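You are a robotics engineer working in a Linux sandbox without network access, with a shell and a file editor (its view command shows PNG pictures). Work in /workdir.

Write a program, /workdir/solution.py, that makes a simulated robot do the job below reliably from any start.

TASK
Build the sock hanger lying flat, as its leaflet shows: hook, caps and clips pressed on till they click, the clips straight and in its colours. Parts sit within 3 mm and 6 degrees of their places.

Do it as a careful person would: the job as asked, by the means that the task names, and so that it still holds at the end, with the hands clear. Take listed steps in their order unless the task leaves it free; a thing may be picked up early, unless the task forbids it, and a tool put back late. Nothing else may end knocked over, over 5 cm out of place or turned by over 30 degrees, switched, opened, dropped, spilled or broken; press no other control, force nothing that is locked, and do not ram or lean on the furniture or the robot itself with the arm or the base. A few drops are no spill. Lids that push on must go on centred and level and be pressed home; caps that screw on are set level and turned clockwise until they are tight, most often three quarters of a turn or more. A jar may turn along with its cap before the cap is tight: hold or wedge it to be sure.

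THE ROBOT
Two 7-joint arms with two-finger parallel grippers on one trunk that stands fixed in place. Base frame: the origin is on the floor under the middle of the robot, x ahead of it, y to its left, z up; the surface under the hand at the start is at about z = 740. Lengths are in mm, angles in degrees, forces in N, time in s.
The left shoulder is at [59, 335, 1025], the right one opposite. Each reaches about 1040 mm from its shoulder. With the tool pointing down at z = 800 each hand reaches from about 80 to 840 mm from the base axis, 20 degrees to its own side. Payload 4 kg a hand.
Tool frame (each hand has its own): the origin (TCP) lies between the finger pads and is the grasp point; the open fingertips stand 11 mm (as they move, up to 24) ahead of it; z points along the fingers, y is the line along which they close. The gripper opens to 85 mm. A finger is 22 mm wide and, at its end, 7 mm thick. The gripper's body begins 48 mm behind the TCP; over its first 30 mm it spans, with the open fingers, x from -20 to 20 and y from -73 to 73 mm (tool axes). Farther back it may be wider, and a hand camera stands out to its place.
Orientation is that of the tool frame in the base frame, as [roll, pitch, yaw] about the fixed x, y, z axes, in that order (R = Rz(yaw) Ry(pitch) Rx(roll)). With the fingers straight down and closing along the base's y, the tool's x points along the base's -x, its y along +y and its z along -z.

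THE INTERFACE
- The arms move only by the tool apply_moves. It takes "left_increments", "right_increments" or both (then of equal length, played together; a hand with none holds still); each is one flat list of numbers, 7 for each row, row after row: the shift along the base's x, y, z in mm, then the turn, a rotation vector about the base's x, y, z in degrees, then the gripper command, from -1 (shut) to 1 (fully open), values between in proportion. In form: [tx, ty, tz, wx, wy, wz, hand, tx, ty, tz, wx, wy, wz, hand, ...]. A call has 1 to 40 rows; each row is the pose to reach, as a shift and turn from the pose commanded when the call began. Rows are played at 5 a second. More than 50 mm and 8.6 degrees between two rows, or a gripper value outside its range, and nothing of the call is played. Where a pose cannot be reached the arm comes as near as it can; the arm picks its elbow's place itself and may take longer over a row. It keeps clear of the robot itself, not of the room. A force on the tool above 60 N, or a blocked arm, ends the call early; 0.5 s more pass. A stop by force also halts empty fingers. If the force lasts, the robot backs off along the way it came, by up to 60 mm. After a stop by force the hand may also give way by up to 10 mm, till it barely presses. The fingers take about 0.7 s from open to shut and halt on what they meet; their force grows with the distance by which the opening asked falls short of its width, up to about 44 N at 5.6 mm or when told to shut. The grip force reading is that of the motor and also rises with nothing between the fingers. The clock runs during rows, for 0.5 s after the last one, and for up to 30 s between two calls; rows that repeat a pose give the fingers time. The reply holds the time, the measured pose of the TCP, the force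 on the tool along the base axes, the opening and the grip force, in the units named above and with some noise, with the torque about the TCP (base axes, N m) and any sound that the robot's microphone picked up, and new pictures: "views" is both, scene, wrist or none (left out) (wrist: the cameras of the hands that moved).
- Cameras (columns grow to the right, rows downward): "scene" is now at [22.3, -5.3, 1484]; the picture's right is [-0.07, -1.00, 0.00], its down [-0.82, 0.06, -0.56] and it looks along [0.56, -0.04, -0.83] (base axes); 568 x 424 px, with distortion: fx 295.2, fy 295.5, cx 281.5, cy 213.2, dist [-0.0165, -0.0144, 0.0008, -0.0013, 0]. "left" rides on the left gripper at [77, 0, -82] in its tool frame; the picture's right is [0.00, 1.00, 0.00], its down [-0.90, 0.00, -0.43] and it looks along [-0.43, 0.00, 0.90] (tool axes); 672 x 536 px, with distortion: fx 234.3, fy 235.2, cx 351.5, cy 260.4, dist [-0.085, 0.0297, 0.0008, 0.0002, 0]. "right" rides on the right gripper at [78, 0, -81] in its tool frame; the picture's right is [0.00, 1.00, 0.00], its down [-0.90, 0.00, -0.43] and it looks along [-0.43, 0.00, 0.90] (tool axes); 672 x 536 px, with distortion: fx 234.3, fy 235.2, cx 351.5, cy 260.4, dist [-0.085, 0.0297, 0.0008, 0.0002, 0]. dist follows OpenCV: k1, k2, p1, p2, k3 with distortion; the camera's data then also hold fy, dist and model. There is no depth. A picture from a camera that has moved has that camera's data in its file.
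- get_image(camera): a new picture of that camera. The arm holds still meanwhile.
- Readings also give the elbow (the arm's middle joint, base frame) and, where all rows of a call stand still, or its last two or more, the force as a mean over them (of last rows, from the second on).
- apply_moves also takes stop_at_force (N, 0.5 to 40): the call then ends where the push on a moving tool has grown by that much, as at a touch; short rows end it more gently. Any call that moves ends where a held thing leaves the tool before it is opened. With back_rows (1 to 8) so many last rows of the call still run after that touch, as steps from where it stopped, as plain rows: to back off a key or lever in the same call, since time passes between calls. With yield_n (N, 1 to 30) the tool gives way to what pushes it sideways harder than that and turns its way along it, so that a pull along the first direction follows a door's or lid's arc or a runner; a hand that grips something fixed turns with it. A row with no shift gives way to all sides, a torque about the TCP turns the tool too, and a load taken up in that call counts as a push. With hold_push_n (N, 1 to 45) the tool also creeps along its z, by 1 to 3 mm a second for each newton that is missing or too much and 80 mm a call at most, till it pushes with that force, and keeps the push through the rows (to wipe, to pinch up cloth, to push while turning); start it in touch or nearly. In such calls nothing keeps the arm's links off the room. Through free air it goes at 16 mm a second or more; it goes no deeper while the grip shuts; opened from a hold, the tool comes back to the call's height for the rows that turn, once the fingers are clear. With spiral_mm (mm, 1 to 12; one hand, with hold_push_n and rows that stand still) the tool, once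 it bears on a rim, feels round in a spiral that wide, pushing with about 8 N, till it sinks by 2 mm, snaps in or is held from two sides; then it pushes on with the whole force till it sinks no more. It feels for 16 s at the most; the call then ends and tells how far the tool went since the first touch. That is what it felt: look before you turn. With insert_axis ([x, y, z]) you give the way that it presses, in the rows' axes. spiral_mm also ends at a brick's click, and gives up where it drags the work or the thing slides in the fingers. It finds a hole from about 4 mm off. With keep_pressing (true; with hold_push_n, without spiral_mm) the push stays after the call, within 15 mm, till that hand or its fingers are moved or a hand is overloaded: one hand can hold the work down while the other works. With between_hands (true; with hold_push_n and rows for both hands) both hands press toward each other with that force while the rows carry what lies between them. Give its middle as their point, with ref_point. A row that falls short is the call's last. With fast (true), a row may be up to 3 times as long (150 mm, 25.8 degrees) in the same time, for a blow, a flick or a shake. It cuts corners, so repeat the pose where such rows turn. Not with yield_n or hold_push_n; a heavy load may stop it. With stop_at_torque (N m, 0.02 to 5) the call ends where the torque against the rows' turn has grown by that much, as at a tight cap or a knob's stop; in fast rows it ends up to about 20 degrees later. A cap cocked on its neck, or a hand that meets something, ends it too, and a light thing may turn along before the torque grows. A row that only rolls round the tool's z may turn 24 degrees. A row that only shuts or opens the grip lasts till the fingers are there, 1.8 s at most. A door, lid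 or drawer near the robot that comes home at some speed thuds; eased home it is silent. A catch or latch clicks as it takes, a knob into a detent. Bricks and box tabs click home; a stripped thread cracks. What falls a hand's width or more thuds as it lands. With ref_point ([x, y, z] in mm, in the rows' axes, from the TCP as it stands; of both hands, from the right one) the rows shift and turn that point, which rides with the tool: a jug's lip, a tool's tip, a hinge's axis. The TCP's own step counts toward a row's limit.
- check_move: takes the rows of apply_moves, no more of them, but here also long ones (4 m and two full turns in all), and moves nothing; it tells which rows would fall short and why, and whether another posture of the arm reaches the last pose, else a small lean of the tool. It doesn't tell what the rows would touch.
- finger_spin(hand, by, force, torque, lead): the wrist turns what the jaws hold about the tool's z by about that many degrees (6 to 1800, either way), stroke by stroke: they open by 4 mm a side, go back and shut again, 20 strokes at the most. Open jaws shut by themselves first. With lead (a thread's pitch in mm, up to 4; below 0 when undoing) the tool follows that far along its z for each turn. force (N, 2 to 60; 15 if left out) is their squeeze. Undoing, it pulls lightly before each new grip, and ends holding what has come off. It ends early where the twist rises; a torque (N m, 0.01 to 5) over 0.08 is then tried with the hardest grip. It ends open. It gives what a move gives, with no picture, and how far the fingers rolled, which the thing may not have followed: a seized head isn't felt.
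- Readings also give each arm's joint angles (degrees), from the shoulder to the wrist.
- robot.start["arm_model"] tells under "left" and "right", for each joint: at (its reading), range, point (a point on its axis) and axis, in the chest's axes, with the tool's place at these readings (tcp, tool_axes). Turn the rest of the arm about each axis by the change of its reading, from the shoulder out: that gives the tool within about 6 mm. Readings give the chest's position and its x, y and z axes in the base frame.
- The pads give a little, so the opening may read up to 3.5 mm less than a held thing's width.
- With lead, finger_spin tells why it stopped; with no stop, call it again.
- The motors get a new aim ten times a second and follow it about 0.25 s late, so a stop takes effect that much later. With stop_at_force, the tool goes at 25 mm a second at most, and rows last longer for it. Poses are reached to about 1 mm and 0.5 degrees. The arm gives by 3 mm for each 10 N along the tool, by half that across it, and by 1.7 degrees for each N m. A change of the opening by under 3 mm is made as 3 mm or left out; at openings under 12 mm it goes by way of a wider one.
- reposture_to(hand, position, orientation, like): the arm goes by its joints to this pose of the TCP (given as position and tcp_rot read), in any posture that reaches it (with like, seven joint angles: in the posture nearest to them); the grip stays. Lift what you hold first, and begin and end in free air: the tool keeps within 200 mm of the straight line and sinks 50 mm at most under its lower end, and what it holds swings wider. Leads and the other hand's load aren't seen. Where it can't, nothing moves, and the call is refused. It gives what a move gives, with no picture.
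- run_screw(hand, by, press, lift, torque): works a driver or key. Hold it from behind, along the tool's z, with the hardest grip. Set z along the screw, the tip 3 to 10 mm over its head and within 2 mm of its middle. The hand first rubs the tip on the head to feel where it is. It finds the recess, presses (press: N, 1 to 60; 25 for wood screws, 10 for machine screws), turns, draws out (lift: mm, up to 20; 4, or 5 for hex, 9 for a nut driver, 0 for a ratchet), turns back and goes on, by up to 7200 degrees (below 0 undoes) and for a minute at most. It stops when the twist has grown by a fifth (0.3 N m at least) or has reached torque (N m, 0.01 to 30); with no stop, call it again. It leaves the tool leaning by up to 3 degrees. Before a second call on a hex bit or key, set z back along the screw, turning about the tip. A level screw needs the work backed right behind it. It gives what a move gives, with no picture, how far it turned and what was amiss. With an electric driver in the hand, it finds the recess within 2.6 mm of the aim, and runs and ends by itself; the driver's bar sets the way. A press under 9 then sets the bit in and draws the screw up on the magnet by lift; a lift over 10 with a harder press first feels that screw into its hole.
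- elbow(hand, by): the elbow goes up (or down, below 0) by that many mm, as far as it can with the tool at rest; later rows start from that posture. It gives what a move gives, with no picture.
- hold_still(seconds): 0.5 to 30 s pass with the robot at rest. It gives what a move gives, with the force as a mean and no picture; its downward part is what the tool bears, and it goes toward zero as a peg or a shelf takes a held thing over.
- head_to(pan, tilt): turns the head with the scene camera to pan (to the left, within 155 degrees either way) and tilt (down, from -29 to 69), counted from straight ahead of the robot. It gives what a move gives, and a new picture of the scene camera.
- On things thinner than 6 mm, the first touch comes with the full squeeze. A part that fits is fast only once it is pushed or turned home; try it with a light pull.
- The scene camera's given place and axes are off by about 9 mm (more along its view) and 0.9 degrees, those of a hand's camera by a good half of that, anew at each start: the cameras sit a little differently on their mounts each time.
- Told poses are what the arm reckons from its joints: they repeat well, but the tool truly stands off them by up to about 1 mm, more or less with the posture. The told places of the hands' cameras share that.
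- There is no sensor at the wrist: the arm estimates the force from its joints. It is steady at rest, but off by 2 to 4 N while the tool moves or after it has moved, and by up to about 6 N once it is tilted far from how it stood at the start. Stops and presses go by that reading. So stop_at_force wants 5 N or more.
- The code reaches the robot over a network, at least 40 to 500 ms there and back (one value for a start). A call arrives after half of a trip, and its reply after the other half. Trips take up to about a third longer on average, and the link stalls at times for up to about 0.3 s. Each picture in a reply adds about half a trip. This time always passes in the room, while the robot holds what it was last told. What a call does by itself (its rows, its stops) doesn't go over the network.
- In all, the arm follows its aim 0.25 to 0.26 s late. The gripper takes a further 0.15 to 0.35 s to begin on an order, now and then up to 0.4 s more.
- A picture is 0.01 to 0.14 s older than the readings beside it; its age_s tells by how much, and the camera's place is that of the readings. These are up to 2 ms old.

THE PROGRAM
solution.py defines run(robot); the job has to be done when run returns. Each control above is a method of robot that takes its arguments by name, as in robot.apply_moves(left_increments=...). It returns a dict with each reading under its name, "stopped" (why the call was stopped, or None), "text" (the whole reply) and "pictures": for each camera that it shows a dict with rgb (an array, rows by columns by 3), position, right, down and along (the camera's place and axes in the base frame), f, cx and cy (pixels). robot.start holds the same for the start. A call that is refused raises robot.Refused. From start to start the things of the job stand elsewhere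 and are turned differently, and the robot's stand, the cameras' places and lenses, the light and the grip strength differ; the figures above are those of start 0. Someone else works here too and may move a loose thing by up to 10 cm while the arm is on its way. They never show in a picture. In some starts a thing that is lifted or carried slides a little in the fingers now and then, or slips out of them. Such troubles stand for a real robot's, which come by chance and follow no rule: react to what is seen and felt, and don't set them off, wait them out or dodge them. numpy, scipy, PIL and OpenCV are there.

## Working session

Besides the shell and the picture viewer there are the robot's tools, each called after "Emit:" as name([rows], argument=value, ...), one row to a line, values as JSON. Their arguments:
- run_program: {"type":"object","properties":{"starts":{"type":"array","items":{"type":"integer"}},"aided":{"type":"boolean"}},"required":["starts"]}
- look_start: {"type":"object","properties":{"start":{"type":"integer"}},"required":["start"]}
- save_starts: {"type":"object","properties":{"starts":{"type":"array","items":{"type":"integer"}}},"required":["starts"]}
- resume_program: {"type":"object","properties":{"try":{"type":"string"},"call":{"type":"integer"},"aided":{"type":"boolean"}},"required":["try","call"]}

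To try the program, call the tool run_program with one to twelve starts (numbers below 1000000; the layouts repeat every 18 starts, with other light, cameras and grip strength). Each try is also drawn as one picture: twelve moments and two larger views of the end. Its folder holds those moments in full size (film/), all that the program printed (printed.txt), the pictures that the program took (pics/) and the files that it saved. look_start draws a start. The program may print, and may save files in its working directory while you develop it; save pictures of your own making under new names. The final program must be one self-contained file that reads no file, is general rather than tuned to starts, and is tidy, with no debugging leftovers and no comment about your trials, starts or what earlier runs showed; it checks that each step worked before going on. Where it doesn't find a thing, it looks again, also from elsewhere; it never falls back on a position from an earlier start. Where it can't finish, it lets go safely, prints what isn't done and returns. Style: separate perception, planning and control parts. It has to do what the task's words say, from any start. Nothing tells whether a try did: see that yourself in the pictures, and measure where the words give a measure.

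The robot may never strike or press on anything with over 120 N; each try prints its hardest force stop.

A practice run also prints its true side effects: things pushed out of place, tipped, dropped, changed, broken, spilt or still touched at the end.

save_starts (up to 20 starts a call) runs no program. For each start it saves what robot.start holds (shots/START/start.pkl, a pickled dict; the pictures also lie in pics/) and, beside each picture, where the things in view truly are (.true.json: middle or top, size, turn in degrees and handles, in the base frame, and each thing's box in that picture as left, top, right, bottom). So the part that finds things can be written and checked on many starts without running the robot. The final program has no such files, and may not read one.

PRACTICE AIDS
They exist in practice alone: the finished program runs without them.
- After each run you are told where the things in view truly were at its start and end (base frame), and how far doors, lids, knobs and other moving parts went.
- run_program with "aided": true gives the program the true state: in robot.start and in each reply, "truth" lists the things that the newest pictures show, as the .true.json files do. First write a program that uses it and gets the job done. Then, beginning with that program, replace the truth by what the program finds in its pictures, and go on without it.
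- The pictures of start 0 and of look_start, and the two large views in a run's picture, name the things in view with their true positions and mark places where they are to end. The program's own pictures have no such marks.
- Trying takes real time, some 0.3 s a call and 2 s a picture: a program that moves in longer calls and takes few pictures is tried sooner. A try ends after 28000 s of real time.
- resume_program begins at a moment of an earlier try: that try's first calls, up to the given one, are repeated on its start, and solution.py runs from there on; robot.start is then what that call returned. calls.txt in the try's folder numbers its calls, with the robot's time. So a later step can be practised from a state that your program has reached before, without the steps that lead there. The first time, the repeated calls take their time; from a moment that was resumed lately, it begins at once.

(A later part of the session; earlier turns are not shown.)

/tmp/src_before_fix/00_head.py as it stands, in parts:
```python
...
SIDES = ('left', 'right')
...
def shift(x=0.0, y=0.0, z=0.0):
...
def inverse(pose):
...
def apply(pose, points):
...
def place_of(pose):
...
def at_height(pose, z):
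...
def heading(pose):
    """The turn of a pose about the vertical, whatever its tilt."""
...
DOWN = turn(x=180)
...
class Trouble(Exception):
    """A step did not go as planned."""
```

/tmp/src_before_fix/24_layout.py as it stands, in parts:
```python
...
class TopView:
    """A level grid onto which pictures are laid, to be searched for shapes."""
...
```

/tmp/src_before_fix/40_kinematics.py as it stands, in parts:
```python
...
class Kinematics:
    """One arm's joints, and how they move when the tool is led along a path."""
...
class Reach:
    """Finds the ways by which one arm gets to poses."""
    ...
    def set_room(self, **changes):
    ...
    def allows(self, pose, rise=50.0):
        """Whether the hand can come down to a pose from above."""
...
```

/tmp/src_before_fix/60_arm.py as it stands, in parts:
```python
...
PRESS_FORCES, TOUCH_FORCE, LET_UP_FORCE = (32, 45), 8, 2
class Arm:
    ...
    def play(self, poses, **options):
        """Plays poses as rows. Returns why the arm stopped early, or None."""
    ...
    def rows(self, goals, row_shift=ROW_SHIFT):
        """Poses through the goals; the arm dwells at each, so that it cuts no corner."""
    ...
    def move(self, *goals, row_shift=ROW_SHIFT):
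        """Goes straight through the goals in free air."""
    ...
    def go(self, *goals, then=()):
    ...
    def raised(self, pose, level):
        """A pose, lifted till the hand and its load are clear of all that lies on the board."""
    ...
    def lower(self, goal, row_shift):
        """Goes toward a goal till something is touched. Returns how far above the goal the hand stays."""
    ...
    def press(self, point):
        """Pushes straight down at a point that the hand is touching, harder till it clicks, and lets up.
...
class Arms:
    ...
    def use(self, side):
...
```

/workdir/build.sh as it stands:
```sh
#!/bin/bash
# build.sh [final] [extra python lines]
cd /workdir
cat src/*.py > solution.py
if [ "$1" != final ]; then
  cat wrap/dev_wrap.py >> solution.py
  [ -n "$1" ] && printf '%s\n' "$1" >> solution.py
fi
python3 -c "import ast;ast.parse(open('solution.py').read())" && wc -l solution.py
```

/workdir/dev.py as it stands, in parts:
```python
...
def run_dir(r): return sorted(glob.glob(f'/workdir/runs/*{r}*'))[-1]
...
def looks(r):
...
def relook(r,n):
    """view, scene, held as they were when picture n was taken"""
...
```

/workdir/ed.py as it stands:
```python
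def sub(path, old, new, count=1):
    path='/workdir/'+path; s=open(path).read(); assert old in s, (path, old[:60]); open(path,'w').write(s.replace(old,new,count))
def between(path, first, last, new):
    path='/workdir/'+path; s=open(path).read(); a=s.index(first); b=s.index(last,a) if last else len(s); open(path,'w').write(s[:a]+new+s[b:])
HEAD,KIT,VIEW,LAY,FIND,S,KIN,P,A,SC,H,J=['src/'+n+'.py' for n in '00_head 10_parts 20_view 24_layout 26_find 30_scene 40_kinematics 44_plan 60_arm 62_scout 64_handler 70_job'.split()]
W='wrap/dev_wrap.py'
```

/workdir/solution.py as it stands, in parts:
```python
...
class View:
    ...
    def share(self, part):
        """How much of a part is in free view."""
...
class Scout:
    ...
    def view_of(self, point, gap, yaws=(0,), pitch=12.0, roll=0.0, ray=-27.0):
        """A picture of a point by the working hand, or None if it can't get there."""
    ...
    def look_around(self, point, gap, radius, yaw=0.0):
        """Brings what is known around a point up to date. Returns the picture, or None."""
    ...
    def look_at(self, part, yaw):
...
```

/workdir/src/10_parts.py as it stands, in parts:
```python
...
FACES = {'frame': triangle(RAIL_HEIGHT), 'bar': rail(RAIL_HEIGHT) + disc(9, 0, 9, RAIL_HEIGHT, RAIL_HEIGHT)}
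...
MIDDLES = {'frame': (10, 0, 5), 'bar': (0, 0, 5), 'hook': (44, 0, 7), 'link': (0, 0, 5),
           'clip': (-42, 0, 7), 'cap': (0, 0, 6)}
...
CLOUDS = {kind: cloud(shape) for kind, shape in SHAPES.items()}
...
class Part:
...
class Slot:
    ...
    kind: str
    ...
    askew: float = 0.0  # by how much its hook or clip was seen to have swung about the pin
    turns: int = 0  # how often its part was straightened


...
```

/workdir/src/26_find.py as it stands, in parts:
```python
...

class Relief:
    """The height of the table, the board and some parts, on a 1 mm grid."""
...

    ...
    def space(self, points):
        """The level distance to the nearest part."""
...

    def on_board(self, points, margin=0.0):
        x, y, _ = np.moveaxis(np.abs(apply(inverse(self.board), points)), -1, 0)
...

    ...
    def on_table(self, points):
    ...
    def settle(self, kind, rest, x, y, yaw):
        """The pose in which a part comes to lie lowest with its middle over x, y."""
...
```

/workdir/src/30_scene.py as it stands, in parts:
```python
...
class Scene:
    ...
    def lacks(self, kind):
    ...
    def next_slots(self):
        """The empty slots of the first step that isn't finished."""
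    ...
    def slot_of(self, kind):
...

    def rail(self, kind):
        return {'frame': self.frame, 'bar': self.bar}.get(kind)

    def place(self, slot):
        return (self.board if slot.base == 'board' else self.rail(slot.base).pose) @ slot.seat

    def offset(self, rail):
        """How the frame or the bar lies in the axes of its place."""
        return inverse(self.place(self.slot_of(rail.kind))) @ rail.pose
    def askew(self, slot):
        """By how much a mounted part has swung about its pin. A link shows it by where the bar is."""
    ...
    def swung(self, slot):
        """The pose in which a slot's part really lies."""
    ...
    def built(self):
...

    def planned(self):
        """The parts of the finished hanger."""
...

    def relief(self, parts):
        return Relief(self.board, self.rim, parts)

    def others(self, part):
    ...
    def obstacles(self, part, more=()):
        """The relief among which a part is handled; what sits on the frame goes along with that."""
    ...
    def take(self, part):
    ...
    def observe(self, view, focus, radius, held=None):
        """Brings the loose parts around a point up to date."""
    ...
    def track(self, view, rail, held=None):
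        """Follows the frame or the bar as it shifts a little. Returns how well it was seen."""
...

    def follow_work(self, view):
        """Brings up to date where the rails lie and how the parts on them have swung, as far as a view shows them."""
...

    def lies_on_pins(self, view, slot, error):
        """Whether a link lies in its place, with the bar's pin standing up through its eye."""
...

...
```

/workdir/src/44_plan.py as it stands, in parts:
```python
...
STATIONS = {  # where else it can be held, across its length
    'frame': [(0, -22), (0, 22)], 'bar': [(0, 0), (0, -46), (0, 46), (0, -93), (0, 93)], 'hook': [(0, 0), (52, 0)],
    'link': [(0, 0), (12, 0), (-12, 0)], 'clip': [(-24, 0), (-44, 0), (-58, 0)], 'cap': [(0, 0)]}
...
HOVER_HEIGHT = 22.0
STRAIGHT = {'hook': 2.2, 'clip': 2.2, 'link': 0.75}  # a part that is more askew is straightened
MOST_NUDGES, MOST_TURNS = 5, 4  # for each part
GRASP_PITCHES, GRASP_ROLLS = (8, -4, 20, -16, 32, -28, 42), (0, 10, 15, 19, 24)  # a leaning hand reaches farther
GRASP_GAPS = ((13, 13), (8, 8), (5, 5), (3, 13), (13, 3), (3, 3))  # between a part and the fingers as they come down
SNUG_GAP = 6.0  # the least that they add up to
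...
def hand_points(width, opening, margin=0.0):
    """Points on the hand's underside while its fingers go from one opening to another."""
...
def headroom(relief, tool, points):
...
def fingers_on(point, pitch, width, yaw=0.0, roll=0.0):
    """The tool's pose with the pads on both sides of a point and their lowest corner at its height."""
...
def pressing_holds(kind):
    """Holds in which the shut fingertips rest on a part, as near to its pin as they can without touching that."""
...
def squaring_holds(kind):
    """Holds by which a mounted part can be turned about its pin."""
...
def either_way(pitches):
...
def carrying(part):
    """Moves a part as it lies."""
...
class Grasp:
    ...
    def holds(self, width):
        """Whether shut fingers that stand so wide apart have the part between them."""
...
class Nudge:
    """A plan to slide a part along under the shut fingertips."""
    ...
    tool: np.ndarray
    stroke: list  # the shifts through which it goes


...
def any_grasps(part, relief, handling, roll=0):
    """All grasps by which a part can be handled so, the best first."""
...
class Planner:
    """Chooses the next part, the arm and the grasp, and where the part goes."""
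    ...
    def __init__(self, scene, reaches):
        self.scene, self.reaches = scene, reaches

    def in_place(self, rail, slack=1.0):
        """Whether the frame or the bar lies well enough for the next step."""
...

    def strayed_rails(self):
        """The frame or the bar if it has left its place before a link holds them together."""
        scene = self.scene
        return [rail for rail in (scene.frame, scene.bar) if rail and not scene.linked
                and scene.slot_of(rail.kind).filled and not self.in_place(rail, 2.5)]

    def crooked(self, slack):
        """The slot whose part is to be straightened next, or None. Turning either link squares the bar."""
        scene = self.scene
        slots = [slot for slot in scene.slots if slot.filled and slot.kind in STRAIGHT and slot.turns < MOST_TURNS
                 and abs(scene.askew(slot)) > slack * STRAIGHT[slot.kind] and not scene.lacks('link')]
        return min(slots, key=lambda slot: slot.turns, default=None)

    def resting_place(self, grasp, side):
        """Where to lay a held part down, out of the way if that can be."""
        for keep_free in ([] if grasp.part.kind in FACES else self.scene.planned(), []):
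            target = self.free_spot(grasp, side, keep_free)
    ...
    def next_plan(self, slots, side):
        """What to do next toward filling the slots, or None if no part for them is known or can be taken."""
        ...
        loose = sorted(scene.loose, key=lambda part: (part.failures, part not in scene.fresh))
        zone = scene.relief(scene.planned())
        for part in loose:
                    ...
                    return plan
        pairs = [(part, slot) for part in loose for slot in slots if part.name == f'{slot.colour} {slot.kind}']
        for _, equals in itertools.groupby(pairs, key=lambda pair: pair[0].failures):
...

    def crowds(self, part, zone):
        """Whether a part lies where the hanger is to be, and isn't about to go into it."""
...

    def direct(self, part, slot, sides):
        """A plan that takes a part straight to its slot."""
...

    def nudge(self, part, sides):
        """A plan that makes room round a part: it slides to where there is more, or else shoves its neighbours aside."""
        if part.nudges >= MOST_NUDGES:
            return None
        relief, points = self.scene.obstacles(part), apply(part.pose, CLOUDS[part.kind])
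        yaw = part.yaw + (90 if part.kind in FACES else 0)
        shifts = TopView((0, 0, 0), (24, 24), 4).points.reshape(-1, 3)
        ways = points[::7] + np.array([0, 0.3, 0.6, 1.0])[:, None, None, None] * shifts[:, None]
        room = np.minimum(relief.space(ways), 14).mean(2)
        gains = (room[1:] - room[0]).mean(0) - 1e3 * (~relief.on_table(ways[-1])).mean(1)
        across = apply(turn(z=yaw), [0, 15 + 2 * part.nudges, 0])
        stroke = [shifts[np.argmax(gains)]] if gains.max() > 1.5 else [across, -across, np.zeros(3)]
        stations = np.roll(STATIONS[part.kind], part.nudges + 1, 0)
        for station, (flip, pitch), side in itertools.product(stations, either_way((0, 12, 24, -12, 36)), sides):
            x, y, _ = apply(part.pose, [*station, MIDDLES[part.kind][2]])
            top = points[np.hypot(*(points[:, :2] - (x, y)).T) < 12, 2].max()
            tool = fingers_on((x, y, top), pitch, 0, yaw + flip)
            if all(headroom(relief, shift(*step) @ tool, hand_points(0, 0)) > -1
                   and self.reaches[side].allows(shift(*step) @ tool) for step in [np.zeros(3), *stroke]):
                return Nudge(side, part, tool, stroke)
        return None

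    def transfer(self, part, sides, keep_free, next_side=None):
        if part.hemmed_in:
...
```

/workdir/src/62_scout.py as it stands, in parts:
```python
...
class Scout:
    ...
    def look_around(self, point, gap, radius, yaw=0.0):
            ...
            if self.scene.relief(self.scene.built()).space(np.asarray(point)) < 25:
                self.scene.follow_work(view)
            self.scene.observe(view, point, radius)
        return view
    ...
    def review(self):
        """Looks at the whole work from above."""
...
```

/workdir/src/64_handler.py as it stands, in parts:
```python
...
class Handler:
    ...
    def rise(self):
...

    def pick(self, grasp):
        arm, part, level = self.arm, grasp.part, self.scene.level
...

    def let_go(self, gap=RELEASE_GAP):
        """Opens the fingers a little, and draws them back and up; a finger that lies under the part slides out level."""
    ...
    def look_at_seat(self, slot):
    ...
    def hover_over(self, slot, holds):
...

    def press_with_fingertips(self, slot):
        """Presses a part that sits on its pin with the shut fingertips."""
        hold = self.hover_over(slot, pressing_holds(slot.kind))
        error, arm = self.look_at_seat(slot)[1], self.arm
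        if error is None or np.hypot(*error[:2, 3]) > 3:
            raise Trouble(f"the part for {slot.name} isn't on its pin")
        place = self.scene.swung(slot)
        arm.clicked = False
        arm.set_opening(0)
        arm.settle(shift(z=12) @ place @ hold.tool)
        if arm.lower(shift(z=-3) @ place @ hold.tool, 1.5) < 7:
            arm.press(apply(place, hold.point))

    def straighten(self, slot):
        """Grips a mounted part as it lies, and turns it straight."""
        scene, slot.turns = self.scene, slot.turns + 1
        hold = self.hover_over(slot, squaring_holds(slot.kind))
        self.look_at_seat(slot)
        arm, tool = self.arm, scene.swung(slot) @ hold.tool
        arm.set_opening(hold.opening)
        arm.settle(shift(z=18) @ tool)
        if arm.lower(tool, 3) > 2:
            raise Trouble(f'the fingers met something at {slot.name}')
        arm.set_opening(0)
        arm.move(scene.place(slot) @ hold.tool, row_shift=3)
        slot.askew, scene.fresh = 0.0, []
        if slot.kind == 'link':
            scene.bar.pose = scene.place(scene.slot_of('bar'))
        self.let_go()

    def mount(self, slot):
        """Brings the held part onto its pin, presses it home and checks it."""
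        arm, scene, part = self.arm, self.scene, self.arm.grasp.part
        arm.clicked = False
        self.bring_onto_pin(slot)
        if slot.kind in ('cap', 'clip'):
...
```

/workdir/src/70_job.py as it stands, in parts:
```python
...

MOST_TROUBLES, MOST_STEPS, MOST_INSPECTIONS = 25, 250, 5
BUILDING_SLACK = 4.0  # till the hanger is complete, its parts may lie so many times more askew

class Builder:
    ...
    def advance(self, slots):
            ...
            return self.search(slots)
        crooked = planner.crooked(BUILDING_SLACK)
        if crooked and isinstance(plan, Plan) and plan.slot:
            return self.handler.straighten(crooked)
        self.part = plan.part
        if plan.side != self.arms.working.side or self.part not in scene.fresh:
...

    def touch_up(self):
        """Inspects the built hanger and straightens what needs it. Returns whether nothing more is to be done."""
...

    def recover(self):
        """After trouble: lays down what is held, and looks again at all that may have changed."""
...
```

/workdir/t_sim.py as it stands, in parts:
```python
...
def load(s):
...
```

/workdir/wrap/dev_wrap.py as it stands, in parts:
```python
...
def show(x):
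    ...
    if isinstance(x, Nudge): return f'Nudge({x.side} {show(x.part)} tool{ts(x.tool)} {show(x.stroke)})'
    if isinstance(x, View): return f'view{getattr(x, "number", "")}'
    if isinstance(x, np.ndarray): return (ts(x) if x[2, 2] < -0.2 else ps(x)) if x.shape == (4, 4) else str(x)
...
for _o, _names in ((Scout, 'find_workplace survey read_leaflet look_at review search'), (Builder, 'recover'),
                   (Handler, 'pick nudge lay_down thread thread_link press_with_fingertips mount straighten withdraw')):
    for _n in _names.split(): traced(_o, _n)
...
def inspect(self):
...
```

Emit:
resume_program(try="025_start35", call=559)

```text
start 35: the program ran to its end; ended at 1172 s after 77 calls; force stops 0; side effects: none; picture: runs/028_start35/film.png
truly, at the start (base frame, mm): white hanger frame middle [665.0, 35.0, 760.0], turned -90.0 degrees; teal hanger bar middle [497.0, 11.0, 760.0], turned -105.0 degrees; grey hanger link middle [806.0, 415.0, 753.0], turned -106.0 degrees; grey hanger link middle [898.0, -227.0, 746.0], turned -121.0 degrees; teal hanger hook middle [725.0, -382.0, 756.0], turned 91.0 degrees; black press cap middle [769.0, 259.0, 755.0], turned -116.0 degrees; black press cap middle [804.0, 337.0, 746.0], turned -173.0 degrees; black press cap middle [707.0, -196.0, 755.0], turned -119.0 degrees; black press cap middle [799.0, -57.0, 746.0], turned -121.0 degrees; red hanger clip middle [497.0, 290.0, 756.0], turned 169.0 degrees; yellow hanger clip middle [475.0, -248.0, 756.0], turned -101.0 degrees; blue hanger clip middle [593.0, 173.0, 756.0], turned -163.0 degrees; blue hanger clip middle [580.0, -404.0, 756.0], turned 155.0 degrees; yellow hanger clip middle [419.0, -348.0, 749.0], turned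 -101.0 degrees; red hanger clip middle [597.0, 333.0, 756.0], turned 164.0 degrees; blue hanger clip middle [597.0, -20.0, 756.0], turned 17.0 degrees
truly, at the end (base frame, mm): white hanger frame middle [710.0, 47.0, 760.0], turned -90.0 degrees; teal hanger bar middle [594.0, 21.0, 761.0], turned -90.0 degrees; grey hanger link middle [636.0, 184.0, 766.0], turned 106.0 degrees; grey hanger link middle [638.0, -116.0, 766.0], turned -75.0 degrees; teal hanger hook middle [768.0, 48.0, 756.0], turned -89.0 degrees; black press cap middle [683.0, 197.0, 770.0], turned -116.0 degrees; black press cap middle [590.0, 171.0, 770.0], turned -172.0 degrees; black press cap middle [685.0, -103.0, 770.0], turned -118.0 degrees; black press cap middle [590.0, -129.0, 770.0], turned -122.0 degrees; red hanger clip middle [651.0, -68.0, 756.0], turned -89.0 degrees; yellow hanger clip middle [556.0, -2.0, 756.0], turned -90.0 degrees; blue hanger clip middle [646.0, -47.0, 756.0], turned -91.0 degrees; blue hanger clip middle [650.0, 70.0, 756.0], turned -90.0 degrees; yellow hanger clip middle [556.0, 44.0, 756.0], turned -90.0 degrees; red hanger clip middle [650.0, 161.0, 756.0], turned -89.0 degrees; blue hanger clip middle [650.0, 24.0, 756.0], turned -89.0 degrees
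Not done: the bar's clip 6
```

```bash
cd /workdir && ./lg 028 1 400 | grep -vE "seat the|^ *track|observe|picture" | cut -c1-150
```

```text
> review
 #1 1056s r 4 [585.0 37.6 942.0 y-0.0 p10.0 r-0.3] F [ 1. 0. -0.] w84.8
TWIST the bar's clip 1
#3 1059s r 6 [501.4 151.0 815.8 y-0.4 p11.9 r0.1] F [1. 1. 2.] w84.8
#4 1060s r 1 [501.9 151.0 816.4 y-0.4 p11.9 r0.2] F [1. 2. 2.] w84.8
#6 1062s r 1 [501.9 151.0 816.3 y-0.4 p11.9 r0.2] F [1. 2. 2.] w29.5
#7 1063s r 3 [499.1 150.7 796.6 y0.5 p12.2 r-0.2] F [2. 2. 0.] w29.5
#8 1065s r 5 [499.6 150.3 797.1 y0.4 p11.8 r0.2] F [2. 1. 0.] w29.5
#9 1067s r 8 [499.7 150.3 778.3 y0.4 p11.8 r0.2] F [2. 1. 2.] w29.5 s8
#10 1068s r 1 [499.5 150.9 778.8 y0.9 p12.1 r-0.1] F [1. 1. 1.] w16.8
#11 1070s r 3 [500.1 146.4 778.7 y5.4 p12.1 r-0.1] F [1. 2. 3.] w16.8
torque [-0.16, 0.28, -0.08]
#12 1071s r 3 [500.1 141.0 778.7 y10.8 p12.1 r-0.2] F [2. 3. 1.] w16.8
torque [-0.16, 0.29, -0.06]
#13 1072s r 3 [502.0 136.1 778.8 y15.7 p12.1 r-0.1] F [2. 2. 1.] w16.8
torque [-0.16, 0.39, -0.12]
#14 1074s r 1 [502.0 136.1 778.8 y15.7 p12.1 r-0.1] F [2. 2. 1.] w26.4
#15 1076s r 6 [502.4 136.0 816.0 y15.7 p12.1 r-0.1] F [2. 1. 1.] w26.4
> review
 #16 1078s r 6 [587.7 38.3 942.7 y-0.1 p9.8 r0.3] F [2. 3. 1.] w85.2
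 new blue clip r0 [693.4 -54.3 h3.5] s0.75
ASKEW 3.6168521346430254 white frame r0 [680.3 40.7 h13.7] s0.00 teal bar r0 [584.0 38.6 h14.3] s0.00
> straighten <the bar's clip 1>
 #18 1081s r 5 [503.2 133.6 816.1 y18.0 p11.7 r0.1] F [1. 1. 1.] w85.2
 #19 1082s r 1 [503.7 133.6 816.4 y17.9 p11.8 r0.1] F [1. 1. 1.] w85.2
 #21 1084s r 1 [503.7 133.6 816.5 y17.9 p11.8 r0.1] F [1. 1. 1.] w30.0
 #22 1085s r 3 [502.2 136.7 796.1 y15.3 p11.9 r-0.2] F [2. 2. 2.] w30.0
 #23 1087s r 7 [502.3 136.4 779.3 y15.2 p12.3 r0.0] F [2. 2. 2.] w30.0 s8
 #24 1089s r 1 [502.3 136.4 779.3 y15.3 p12.3 r-0.0] F [2. 2. 1.] w16.8
 #25 1090s r 2 [502.3 137.5 779.4 y14.3 p12.2 r-0.1] F [2. 2. 4.] w16.8
 #26 1092s r 1 [501.6 137.2 778.0 y14.3 p12.2 r-0.1] F [2. 1. 3.] w26.4
 #27 1093s r 6 [501.3 137.0 816.3 y14.3 p12.2 r-0.1] F [2. 1. 1.] w26.4
> review
 #28 1095s r 6 [620.7 31.0 942.1 y0.0 p9.7 r0.1] F [1. 2. 1.] w84.8
ASKEW 0.0 white frame r0 [679.6 40.7 h13.5] s0.00 teal bar r0 [582.2 38.7 h13.3] s0.00
TWIST the hook
#30 1100s r 14 [249.4 -399.3 999.9 y0.1 p0.1 r0.1] F [1. 1. 2.] w84.8
#31 1104s l 16 [775.3 63.8 816.1 y14.1 p11.7 r-0.0] F [-1. -0. -1.] w84.8
#32 1105s l 1 [775.4 63.7 816.8 y14.1 p11.8 r-0.1] F [-1. -0. -1.] w84.8
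#34 1107s l 1 [775.4 63.8 816.8 y14.1 p11.8 r-0.1] F [-1. -0. -1.] w65.5
#35 1108s l 3 [774.5 62.9 793.3 y13.6 p11.8 r-0.0] F [-0. -0. -0.] w65.5
#36 1110s l 8 [774.4 63.2 775.6 y13.6 p11.8 r-0.1] F [ 1. -0. -2.] w65.5 s8
#37 1112s l 1 [774.4 63.1 775.8 y13.6 p11.8 r-0.1] F [ 1. -0. -1.] w51.6
#38 1114s l 3 [774.7 59.3 775.8 y9.0 p11.9 r-0.0] F [-1. 1. 2.] w51.6
torque [-0.15, -0.05, 0.17]
#39 1115s l 3 [776.6 54.5 776.0 y3.8 p12.0 r0.0] F [0. 1. 2.] w51.6
torque [-0.03, 0.22, 0.17]
#40 1116s l 3 [776.0 50.2 775.7 y-1.4 p12.1 r-0.0] F [-1. -0. 2.] w51.6
torque [0.22, 0.01, 0.18]
#41 1118s l 1 [775.8 50.1 773.4 y-1.5 p12.0 r-0.0] F [-0. -1. 0.] w61.2
#42 1120s l 6 [775.7 50.1 817.0 y-1.4 p12.1 r-0.1] F [-0. -1. -2.] w61.2
> review
 #43 1122s l 6 [618.8 30.1 941.6 y-0.2 p10.2 r0.3] F [ 1. -1. -2.] w85.2
ASKEW 0.3668725735567423 white frame r0 [678.6 52.2 h-1.5] s0.00 teal bar r0 [583.6 36.6 h-0.9] s0.00
> straighten <the hook>
 #45 1125s l 6 [776.6 49.8 816.2 y-0.7 p11.9 r0.1] F [-0. 0. -1.] w85.2
 #46 1126s l 1 [776.6 49.9 816.2 y-1.2 p11.9 r0.1] F [-1. -0. -2.] w85.2
 #48 1128s l 1 [776.6 49.9 816.2 y-1.2 p11.9 r0.1] F [-1. -0. -2.] w66.5
 #49 1130s l 3 [776.7 50.2 792.9 y-1.2 p11.9 r0.1] F [-0. 0. -0.] w66.5
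 #50 1132s l 7 [776.2 49.4 775.3 y-1.1 p12.2 r-0.3] F [ 0. 0. -2.] w66.5 s8
 #51 1133s l 1 [776.3 49.4 775.8 y-1.1 p12.2 r-0.2] F [ 0. 0. -2.] w51.6
 #52 1135s l 2 [776.4 49.3 775.6 y-1.0 p12.0 r-0.1] F [ 1. -1. -1.] w51.6
 #53 1137s l 1 [776.9 49.1 775.8 y-1.0 p12.0 r-0.1] F [ 0. -1. -1.] w61.2
 #54 1139s l 6 [777.4 49.6 816.1 y-1.0 p12.0 r-0.1] F [ 0. -1. -1.] w61.2
> review
 #55 1142s l 6 [615.8 53.1 941.5 y-0.1 p10.0 r0.3] F [ 1. -1. -2.] w85.2
ASKEW 0.4566762289820118 white frame r0 [677.9 52.1 h-1.4] s0.00 teal bar r0 [583.6 36.6 h-1.0] s0.00
TWIST the left link
#57 1145s l 6 [635.6 195.4 815.4 y9.2 p-6.0 r-0.1] F [ 1. -1. -2.] w85.2
#58 1146s l 1 [635.5 194.9 815.7 y9.1 p-6.0 r-0.0] F [ 1. -2. -1.] w85.2
#60 1148s l 1 [635.5 194.9 815.7 y9.1 p-6.0 r-0.0] F [ 0. -2. -1.] w20.4
#61 1149s l 2 [635.2 193.8 804.4 y9.1 p-6.0 r-0.0] F [-0. -1. -2.] w20.4
#62 1151s l 7 [635.0 194.2 786.6 y8.6 p-6.0 r0.0] F [ 1. -0. -1.] w20.4 s8
#63 1152s l 1 [635.1 194.1 786.7 y8.6 p-6.0 r0.0] F [ 1. -0. -1.] w12.0
#64 1153s l 2 [636.6 191.5 786.5 y11.8 p-6.0 r0.1] F [-1. 1. -1.] w12.0
torque [-0.11, -0.06, 0.17]
#65 1154s l 2 [636.6 187.9 786.6 y15.6 p-6.0 r0.0] F [-0. 1. -1.] w12.0
torque [-0.2, -0.03, 0.22]
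#66 1156s l 2 [637.0 186.2 786.8 y18.8 p-6.1 r0.1] F [-0. 1. -2.] w12.0
torque [-0.12, 0.13, 0.09]
#67 1157s l 1 [637.1 186.1 786.8 y18.7 p-6.1 r0.1] F [ 0. 1. -2.] w21.1
#68 1159s l 5 [636.6 186.0 815.6 y18.7 p-6.0 r0.1] F [ 0. 1. -1.] w21.1
> review
 #69 1160s l 6 [617.0 52.0 941.3 y0.2 p10.2 r-0.2] F [ 0. -0. -2.] w84.8
ASKEW 15.164902954428504 white frame r0 [684.1 46.4 h0.3] s0.00 teal bar r0 [590.4 20.6 h0.1] s0.00
> straighten <the left link>
 !! TROUBLE neither hand gets at the left link
> recover
 #71 1163s l 2 [617.0 52.3 941.2 y0.2 p10.1 r-0.3] F [ 0. -0. -1.] w84.8
 > review
 #72 1164s l 2 [622.5 46.3 941.0 y-0.1 p9.9 r-0.0] F [ 0. -1. -2.] w84.8
 #74 1166s l 3 [618.0 51.9 875.5 y-0.1 p11.7 r0.0] F [ 0. -0. -2.] w84.8
> withdraw
 #76 1168s l 2 [618.2 51.9 875.6 y-0.1 p11.7 r0.0] F [ 0. -0. -2.] w84.8
 #77 1172s l 13 [249.8 400.1 1000.2 y-0.1 p0.3 r0.0] F [ 0. -1. -1.] w84.8
END 77 calls 1171.8 s; cpu 8
```

```bash
cd /workdir && for r in runs/02[345]_*; do grep -A6 "> press_with_fingertips" $r/log.txt | grep "seat" | sed 's/  */ /g; s/ t0.0//' | tr '\n' ';'; echo; done; grep -h INSPECTED runs/02[45]_*/log.txt | grep -o "h-\?[0-9.]*\b" | grep '[0-9]' | tr -d h | sort -n | awk '{a[NR]=$1}END{print a[1],a[2],a[3],a[NR-2],a[NR-1],a[NR],NR}'; grep -h INSPECTED runs/02[45]_*/log.txt | grep -o "; bar -\?[0-9].*"
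```

```text
 seat the hook [0.3 -0.1 0.0 h-0.0];
 seat the hook [0.4 0.2 0.0 h0.9];
 seat the hook [0.5 0.4 0.0 h3.4];
 seat the hook [0.3 0.5 0.0 h1.6];
 seat the hook [-0.2 0.3 0.0 h-0.0];
 seat the hook [0.1 0.0 0.0 h-0.2];
 seat the hook [0.5 -0.2 0.0 h1.2];
 seat the hook [0.1 0.1 0.0 h-1.1];
 seat the hook [0.2 0.1 0.0 h0.2];
 seat the hook [0.1 0.1 0.0 h-0.3];
 seat the hook [0.2 -0.2 0.0 h-0.0];
 seat the hook [0.4 0.4 0.0 h0.3];
 seat the hook [0.5 -0.3 0.0 h3.3];
 seat the hook [0.3 0.5 0.0 h-0.7];
-2.4 -2.2 -1.9 3.1 3.1 3.2 360
; bar 1.0 -1.6 h0.0
; bar 0.4 -1.3 h0.3
; bar 0.9 1.8 h-0.0
; bar 0.1 -0.8 h0.1
; bar 0.9 3.6 h-0.0
; bar -0.3 -0.2 h0.1
; bar 1.1 1.4 h-0.0
; bar 0.1 -0.0 h0.2
; bar 0.7 -0.6 h-0.1
; bar 0.6 2.4 h0.1
; bar -0.2 0.1 h0.2
; bar 0.5 -3.6 h0.1
; bar 0.3 -0.1 h0.2
; bar 1.1 0.4 h0.0
; bar 0.3 1.6 h0.3
; bar -0.8 -0.5 h0.2
; bar 0.9 2.4 h-0.0
; bar -0.2 -0.3 h0.2
```

```bash
cd /workdir && cp -r src src_bak1 && cat > /tmp/e.py <<'E'
from ed import *
# ---- parts
sub(KIT, """    turns: int = 0  # how often its part was straightened
""", """    turns: int = 0  # how often its part was turned straight
""")
# ---- scene
between(S, "    def planned(self):", "    def relief(self, parts):", '''    def planned(self, site=None):
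        """The parts of the finished hanger: where it is being built, or with its frame at another site."""
        poses, parts = {'board': self.board}, []
        if site is None and self.slot_of('frame').filled:
            site = self.frame.pose
        for slot in self.slots:
            poses[slot.kind] = site if slot.kind == 'frame' and site is not None else poses[slot.base] @ slot.seat
            parts.append(Part(slot.kind, slot.colour, poses[slot.kind]))
        return parts

''')
between(S, "    def follow_work(self, view):", "    def lies_on_pins(", "")
sub(S, """    def rail(self, kind):
        return {'frame': self.frame, 'bar': self.bar}.get(kind)
""", """    def rail(self, kind):
        return {'frame': self.frame, 'bar': self.bar}.get(kind)

    @property
    def rails(self):
        \"\"\"The frame and the bar, once they have been put in their places.\"\"\"
        return [self.rail(slot.kind) for slot in self.slots if slot.kind in FACES and slot.filled]
""")
sub(SC, """                self.scene.follow_work(view)
            self.scene.observe""", """                for rail in self.scene.rails:
                    self.scene.track(view, rail)
            self.scene.observe""")
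sub(SC, """                scene.follow_work(view)
""", "")
# ---- planner
sub(P, """STRAIGHT = {'hook': 2.2, 'clip': 2.2, 'link': 0.75}  # a part that is more askew is straightened
MOST_NUDGES, MOST_TURNS = 5, 4  # for each part
""", """STRAIGHT = {'hook': 2.5, 'clip': 2.5, 'link': 0.75}  # a part that is more askew is straightened
MOST_NUDGES, MOST_TURNS = 5, 5  # for each part
REMOVAL_HEIGHT = 80.0  # the hanger is lifted so high that what leans on it slips off
""")
sub(P, """    stroke: list  # the shifts through which it goes
""", """    stroke: np.ndarray


@dataclass
class Removal:
    \"\"\"A plan to lift the capped hanger by its bar, and to set it down at another site.\"\"\"
    side: str
    grasp: Grasp
    motion: np.ndarray
""")
sub(P, """        self.scene, self.reaches = scene, reaches
""", """        self.scene, self.reaches = scene, reaches
        self.site = None  # to which the frame is to go, with all that is on it
""")
between(P, "    def strayed_rails(self):", "    def resting_place(", '''    def strayed_rails(self):
        """The frame or the bar if it has left its place before a link holds them together."""
        return [rail for rail in self.scene.rails if not self.scene.linked and not self.in_place(rail, 2.5)]

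    def link_to_turn(self, slack):
        """The link by which the bar is to be brought square, or None. The one that has swung outward has more room."""
        scene = self.scene
        links = [slot for slot in scene.slots if slot.kind == 'link' and not scene.lacks('link')
                 and slot.turns < MOST_TURNS and abs(scene.askew(slot)) > slack * STRAIGHT['link']]
        return min(links, key=lambda slot: (slot.turns // 2, scene.askew(slot) * slot.seat[1, 3]), default=None)

''')
sub(P, "else self.scene.planned(), []):", "else self.scene.planned(self.site), []):")
between(P, "        zone = scene.relief(scene.planned())", "        pairs = [", '''        plan = self.make_room(loose, sides)
        if plan:
            return plan
''')
between(P, "    def crowds(self, part, zone):", "    def direct(", '''    def make_room(self, loose, sides):
        """A plan that clears the hanger's site, or else takes the hanger to a better one; None if there is no need."""
        scene, planned = self.scene, self.scene.planned(self.site)
        zone, stuck = scene.relief(planned), []
        for part in loose:
            if part.kind not in FACES and part is not scene.passed_on and part.failures < 6 and zone.crowds(part):
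                plan = self.transfer(part, sides, planned) or self.nudge(part, sides)
                if plan:
                    return plan
                stuck.append(part)
        if scene.lacks('cap'):
            return None
        if self.site is not None:
            return self.removal(sides)
        if stuck or not all(map(zone.bears, scene.rails)):
            self.site = self.better_site(stuck)
            return self.make_room(loose, sides)
        return None

    def better_site(self, stuck):
        """A site on the board that is well away from the stuck parts, and from as many others as can be."""
        scene = self.scene
        middle = scene.place(scene.slot_of('frame'))
        zone = scene.relief(scene.planned(middle))

        def cost(aside):
            back = middle @ shift(0, -aside) @ inverse(middle)
            gaps = {part: zone.space(apply(back @ part.pose, CLOUDS[part.kind][::5])).min() for part in scene.loose}
            return (abs(aside) + 60 * sum(gap < ROOM_ROUND_WORK for gap in gaps.values())
                    + 30 * sum(max(0, 3 * ROOM_ROUND_WORK - gaps[part]) for part in stuck))

        return middle @ shift(0, min(range(-260, 261, 20), key=cost))

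    def removal(self, sides):
        scene = self.scene
        motion = self.site @ inverse(scene.frame.pose)
        relief = scene.relief([part for part in scene.others(None) if part is not scene.bar])
        for grasp, side in itertools.product(any_grasps(scene.bar, relief, carrying(scene.bar))[:40], sides):
            if all(self.reaches[side].allows(tool, REMOVAL_HEIGHT) for tool in (grasp.tool, motion @ grasp.tool)):
                return Removal(side, grasp, motion)
        return None

''')
between(P, "    def nudge(self, part, sides):", "    def transfer(", '''    def nudge(self, part, sides):
        """A plan that slides a part to where the fingers have more room."""
        relief, points = self.scene.obstacles(part), apply(part.pose, CLOUDS[part.kind])
        shifts = TopView((0, 0, 0), (24, 24), 4).points.reshape(-1, 3)
        ways = points[::7] + np.array([0, 0.3, 0.6, 1.0])[:, None, None, None] * shifts[:, None]
        spaces = np.minimum(relief.space(ways), 14)
        blocked = (spaces[1:] == 0).mean(2).max(0) > (spaces[0] == 0).mean() + 0.03
        gains = (spaces[1:] - spaces[0]).mean((0, 2)) * ~blocked * relief.on_table(ways[-1]).all(1)
        if gains.max() < 1.5 or part.nudges >= MOST_NUDGES:
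            return None
        stroke, yaw = shifts[np.argmax(gains)], part.yaw + (90 if part.kind in FACES else 0)
        stations = np.roll(STATIONS[part.kind], part.nudges + 1, 0)
        for station, (flip, pitch), side in itertools.product(stations, either_way((0, 12, 24, -12, 36)), sides):
            x, y, _ = apply(part.pose, [*station, MIDDLES[part.kind][2]])
            top = points[np.hypot(*(points[:, :2] - (x, y)).T) < 12, 2].max()
            tool = fingers_on((x, y, top), pitch, 0, yaw + flip)
            if all(headroom(relief, pose, hand_points(0, 0)) > -1 and self.reaches[side].allows(pose)
                   for pose in (tool, shift(*stroke) @ tool)):
                return Nudge(side, part, tool, stroke)
        return None

''')
sub(FIND, '''    def on_board(self, points, margin=0.0):''', '''    def crowds(self, part):
        return self.space(apply(part.pose, CLOUDS[part.kind][::5])).min() < ROOM_ROUND_WORK

    def on_board(self, points, margin=0.0):''')
sub(FIND, '''class Relief:''', '''ROOM_ROUND_WORK = 14.0  # that the fingers need


class Relief:''')
# ---- handler
between(H, "    def pick(self, grasp):", "    def let_go(", '''    def grip(self, grasp):
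        """Comes down round a part and shuts the fingers on it."""
        arm, part, above = self.arm, grasp.part, shift(z=24 + grasp.sink) @ grasp.tool
        arm.opening = grasp.opening
        arm.go(arm.raised(above, self.scene.level), above, then=[grasp.tool])
        short = arm.lower(shift(z=grasp.sink) @ grasp.tool, 4)
        if short > 2:  # the force reading errs in motion, so a touch counts only if it comes again
            arm.move(shift(z=4) @ arm.pose)
            short = arm.lower(shift(z=grasp.sink) @ grasp.tool, 2)
        if short < 2 and grasp.sink > 0.5:
            arm.set_opening(grasp.width + SNUG_GAP)
            short = arm.lower(grasp.tool, 2) / 2
        if short > 2:
            raise Trouble(f'the fingers met something at the {part.name}')
        arm.set_opening(0)
        if not grasp.holds(arm.width) or arm.width > grasp.opening - 2:
            raise Trouble(f'the fingers missed the {part.name}')

    def pick(self, grasp):
        arm = self.arm
        grasp.part.misses += 1
        self.grip(grasp)
        missed_by = inverse(grasp.tool) @ arm.pose
        grasp.grip = shift(0, missed_by[1, 3], 0) @ inverse(missed_by) @ grasp.grip
        arm.grasp = grasp
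        self.scene.take(grasp.part)
        arm.move(shift(z=8) @ arm.pose, arm.raised(arm.pose, self.scene.level), row_shift=20)

    def nudge(self, plan):
        """Slides a part along under the shut fingertips."""
        arm, part, above = self.arm, plan.part, shift(z=14) @ plan.tool
        part.nudges, part.misses, self.scene.fresh = part.nudges + 1, 0, []
        arm.opening = 0
        arm.go(arm.raised(above, self.scene.level), above, then=[plan.tool])
        if arm.lower(shift(z=-12) @ plan.tool, 2) > 1:
            arm.play(arm.rows([arm.pose, shift(*plan.stroke) @ arm.pose], 4), hold_push_n=TOUCH_FORCE)
            part.pose = shift(*plan.stroke) @ part.pose
        self.rise()

    def move_work(self, plan):
        """Lifts the hanger off whatever lies within it, and sets it down elsewhere."""
        arm, scene, lift = self.arm, self.scene, shift(z=REMOVAL_HEIGHT)
        start, goal = plan.grasp.tool, plan.motion @ plan.grasp.tool
        arm.go(lift @ start, then=[start, lift @ start, lift @ goal, goal])
        self.grip(plan.grasp)
        arm.move(lift @ start, lift @ goal, shift(z=20) @ goal, row_shift=12)
        arm.lower(goal, 3)
        for rail in scene.rails:
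            rail.pose = plan.motion @ rail.pose
        for part in scene.loose:
            part.misses = part.nudges = part.failures = 0
        self.let_go()

''')
between(H, "    def press_with_fingertips(self, slot):", "    def mount(self, slot):", '''    def press_with_fingertips(self, slot):
        """Presses a part that sits on its pin with the shut fingertips. It swivels only till then."""
        while True:
            hold = self.hover_over(slot, pressing_holds(slot.kind))
            error = self.look_at_seat(slot)[1]
            if error is None or np.hypot(*error[:2, 3]) > 3:
                raise Trouble(f"the part for {slot.name} isn't on its pin")
            if slot.kind == 'cap' or abs(slot.askew) < STRAIGHT[slot.kind] or slot.turns >= MOST_TURNS:
                break
            self.straighten(slot)
        arm, place = self.arm, self.scene.swung(slot)
        arm.clicked = False
        arm.set_opening(0)
        arm.settle(shift(z=12) @ place @ hold.tool)
        if arm.lower(shift(z=-3) @ place @ hold.tool, 1.5) < 7:
            arm.press(apply(place, hold.point))

    def straighten(self, slot):
        """Grips a part that sits on its pin as it lies, and turns it straight."""
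        scene, slot.turns = self.scene, slot.turns + 1
        hold = self.hover_over(slot, squaring_holds(slot.kind))
        self.look_at_seat(slot)
        arm, tool = self.arm, scene.swung(slot) @ hold.tool
        arm.set_opening(hold.opening)
        arm.settle(shift(z=18) @ tool)
        if arm.lower(shift(z=2 * (slot.kind != 'link')) @ tool, 3) > 3:
            raise Trouble(f'the fingers met something at {slot.name}')
        arm.set_opening(0)
        arm.move(at_height(scene.place(slot) @ hold.tool, arm.pose[2, 3]), row_shift=3)
        slot.askew = 0.0
        if slot.kind == 'link':
            scene.bar.pose = scene.place(scene.slot_of('bar'))
        self.let_go()

''')
sub(H, "if arm.lower(shift(z=2 * (slot.kind != 'link')) @ tool, 3) > 3:", "if arm.lower(tool, 3) > 2:")
# ---- job
between(J, "        crooked = planner.crooked(BUILDING_SLACK)", "        self.part = plan.part", '''        if isinstance(plan, Removal):
            return self.move_work(plan)
        link = planner.link_to_turn(BUILDING_SLACK)
        if link and isinstance(plan, Plan) and plan.slot:
            return self.square(link)
''')
between(J, "    def touch_up(self):", "    def recover(", '''    def move_work(self, plan):
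        self.planner.site = None
        self.arms.use(plan.side)
        self.handler.move_work(plan)
        self.scout.review()

    def square(self, link):
        self.handler.straighten(link)
        self.scout.review()

    def touch_up(self):
        """Inspects the built hanger and squares it if need be. Returns whether nothing more is to be done."""
        self.errors = self.scout.inspect()
        link = self.planner.link_to_turn(1 + 0.25 * self.inspections)
        self.inspections += 1
        if link is None or self.inspections >= MOST_INSPECTIONS:
            return True
        self.square(link)
        return False

''')
sub(J, "25, 250, 5\nBUILDING_SLACK = 4.0  # till the hanger is complete, its parts may lie so many times more askew", "25, 250, 6\nBUILDING_SLACK = 4.0  # till the hanger is complete, its links may lie so many times more askew")
sub(W, "    if isinstance(x, View):", "    if isinstance(x, Removal): return f'Removal({x.side} {show(x.grasp)} by {ps(x.motion)})'\n    if isinstance(x, View):")
sub(W, "'pick nudge lay_down", "'pick nudge move_work lay_down")
E
python3 /tmp/e.py && sed -i 's/> nudge|/> nudge|> move_work|/' sm && cat > /tmp/t.py <<'E'
from dev import *
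import pickle
L=pickle.load(open(run_dir('025_start35')+'/looks.pkl','rb'))
for r,n in (('026_start35',3),('026_start35',9),('023_start10',459)):
    v,sc,h=relook(r,n); L=pickle.load(open(run_dir('025_start35' if '35' in r else r)+'/looks.pkl','rb'))
    reaches={s:Reach(Kinematics(L['start'],s),s) for s in SIDES}
    for s in SIDES: reaches[s].set_room(middle=sc.board[1,3],half_width=610,leaflet=sc.leaflet,leaflet_width=440)
    sc.observe(v,place_of(sc.frame.pose),240)
    for misses in (0,2):
        pl=Planner(sc,reaches)
        for p in sc.loose: p.misses=misses*(sc.relief(sc.built()).crowds(p))
        t=time.time(); plan=pl.next_plan(sc.next_slots(),'right')
        print(r,n,misses,type(plan).__name__,getattr(plan,'stroke',''),plan and (plan.grasp.part if hasattr(plan,'grasp') else plan.part).name,'site',pl.site is not None and pl.site[:3,3],round(time.time()-t,1))
        if isinstance(plan,Removal): print(plan.side,plan.grasp.tool[:3,3],heading(plan.grasp.tool@DOWN),plan.grasp.width,plan.grasp.opening,plan.motion[:3,3])
E
python3 /tmp/t.py
```

```text
026_start35 3 0 Removal  teal bar site [640.16 155.24 748.95] 0.5
left [558.53  43.69 777.24] -90.3269366434224 26.999999999999993 52.99999999999999 [ -6.76 118.28   0.  ]
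026_start35 3 2 Removal  teal bar site [640.16 155.24 748.95] 0.2
left [558.53  43.69 777.24] -90.3269366434224 26.999999999999993 52.99999999999999 [ -6.76 118.28   0.  ]
026_start35 9 0 Plan  red clip site False 0.6
026_start35 9 2 Nudge [-16 -16   0] red clip site False 0.1
023_start10 459 0 Plan  yellow clip site False 0.3
023_start10 459 2 Nudge [-24 -24   0] yellow clip site False 0.1
```

```bash
cd /workdir && cat > /tmp/e.py <<'E'
from ed import *
between(SC, "    def look_around(self", "    def look_at(self", '''    def look_around(self, point, gap, radius, yaw=0.0):
        """Brings what is known around a point up to date. Returns the picture, or None."""
        scene, view = self.scene, self.view_of(point, gap, yaw + np.array([0, 45, -45, 90, -90, 180]))
        if not view:
            return None
        if scene.relief(scene.built()).space(np.asarray(point)) < 25:
            found = [scene.track(view, rail) for rail in scene.rails if view.share(rail) > 0.4]
            if min(found, default=1.0) < 0.4:
                raise Trouble('the work has moved')
        scene.observe(view, point, radius)
        return view

''')
E
python3 /tmp/e.py; python3 rs.py 025_start35 559 && tail -3 solution.py | cut -c1-100
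```

```text
2739 solution.py
        arm.camera.mount, arm.camera.cast = STATE['cams'][arm.side]; arm.camera.calibrated = True
    self.arms.working = self.arms.both[STATE['side']]
Scout.explore = explore
```

Emit:
resume_program(try="025_start35", call=559)

```text
start 35: the program ran to its end; ended at 1164 s after 66 calls; force stops 0; side effects: none; picture: runs/029_start35/film.png
truly, at the start (base frame, mm): white hanger frame middle [665.0, 35.0, 760.0], turned -90.0 degrees; teal hanger bar middle [497.0, 11.0, 760.0], turned -105.0 degrees; grey hanger link middle [806.0, 415.0, 753.0], turned -106.0 degrees; grey hanger link middle [898.0, -227.0, 746.0], turned -121.0 degrees; teal hanger hook middle [725.0, -382.0, 756.0], turned 91.0 degrees; black press cap middle [769.0, 259.0, 755.0], turned -116.0 degrees; black press cap middle [804.0, 337.0, 746.0], turned -173.0 degrees; black press cap middle [707.0, -196.0, 755.0], turned -119.0 degrees; black press cap middle [799.0, -57.0, 746.0], turned -121.0 degrees; red hanger clip middle [497.0, 290.0, 756.0], turned 169.0 degrees; yellow hanger clip middle [475.0, -248.0, 756.0], turned -101.0 degrees; blue hanger clip middle [593.0, 173.0, 756.0], turned -163.0 degrees; blue hanger clip middle [580.0, -404.0, 756.0], turned 155.0 degrees; yellow hanger clip middle [419.0, -348.0, 749.0], turned -101.0 degrees; red hanger clip middle [597.0, 333.0, 756.0], turned 164.0 degrees; blue hanger clip middle [597.0, -20.0, 756.0], turned 17.0 degrees
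truly, at the end (base frame, mm): white hanger frame middle [670.0, 154.0, 760.0], turned -91.0 degrees; teal hanger bar middle [552.0, 154.0, 761.0], turned -91.0 degrees; grey hanger link middle [597.0, 304.0, 766.0], turned 90.0 degrees; grey hanger link middle [594.0, 4.0, 766.0], turned -90.0 degrees; teal hanger hook middle [728.0, 153.0, 756.0], turned -90.0 degrees; black press cap middle [646.0, 304.0, 770.0], turned -117.0 degrees; black press cap middle [549.0, 304.0, 770.0], turned -173.0 degrees; black press cap middle [643.0, 4.0, 770.0], turned -119.0 degrees; black press cap middle [546.0, 4.0, 770.0], turned -122.0 degrees; red hanger clip middle [609.0, 39.0, 756.0], turned -90.0 degrees; yellow hanger clip middle [513.0, 132.0, 756.0], turned -91.0 degrees; blue hanger clip middle [512.0, 39.0, 756.0], turned -91.0 degrees; blue hanger clip middle [611.0, 178.0, 756.0], turned -91.0 degrees; yellow hanger clip middle [514.0, 178.0, 756.0], turned -91.0 degrees; red hanger clip middle [612.0, 269.0, 756.0], turned -90.0 degrees; blue hanger clip middle [610.0, 131.0, 756.0], turned -90.0 degrees
The sock hanger is built.
```

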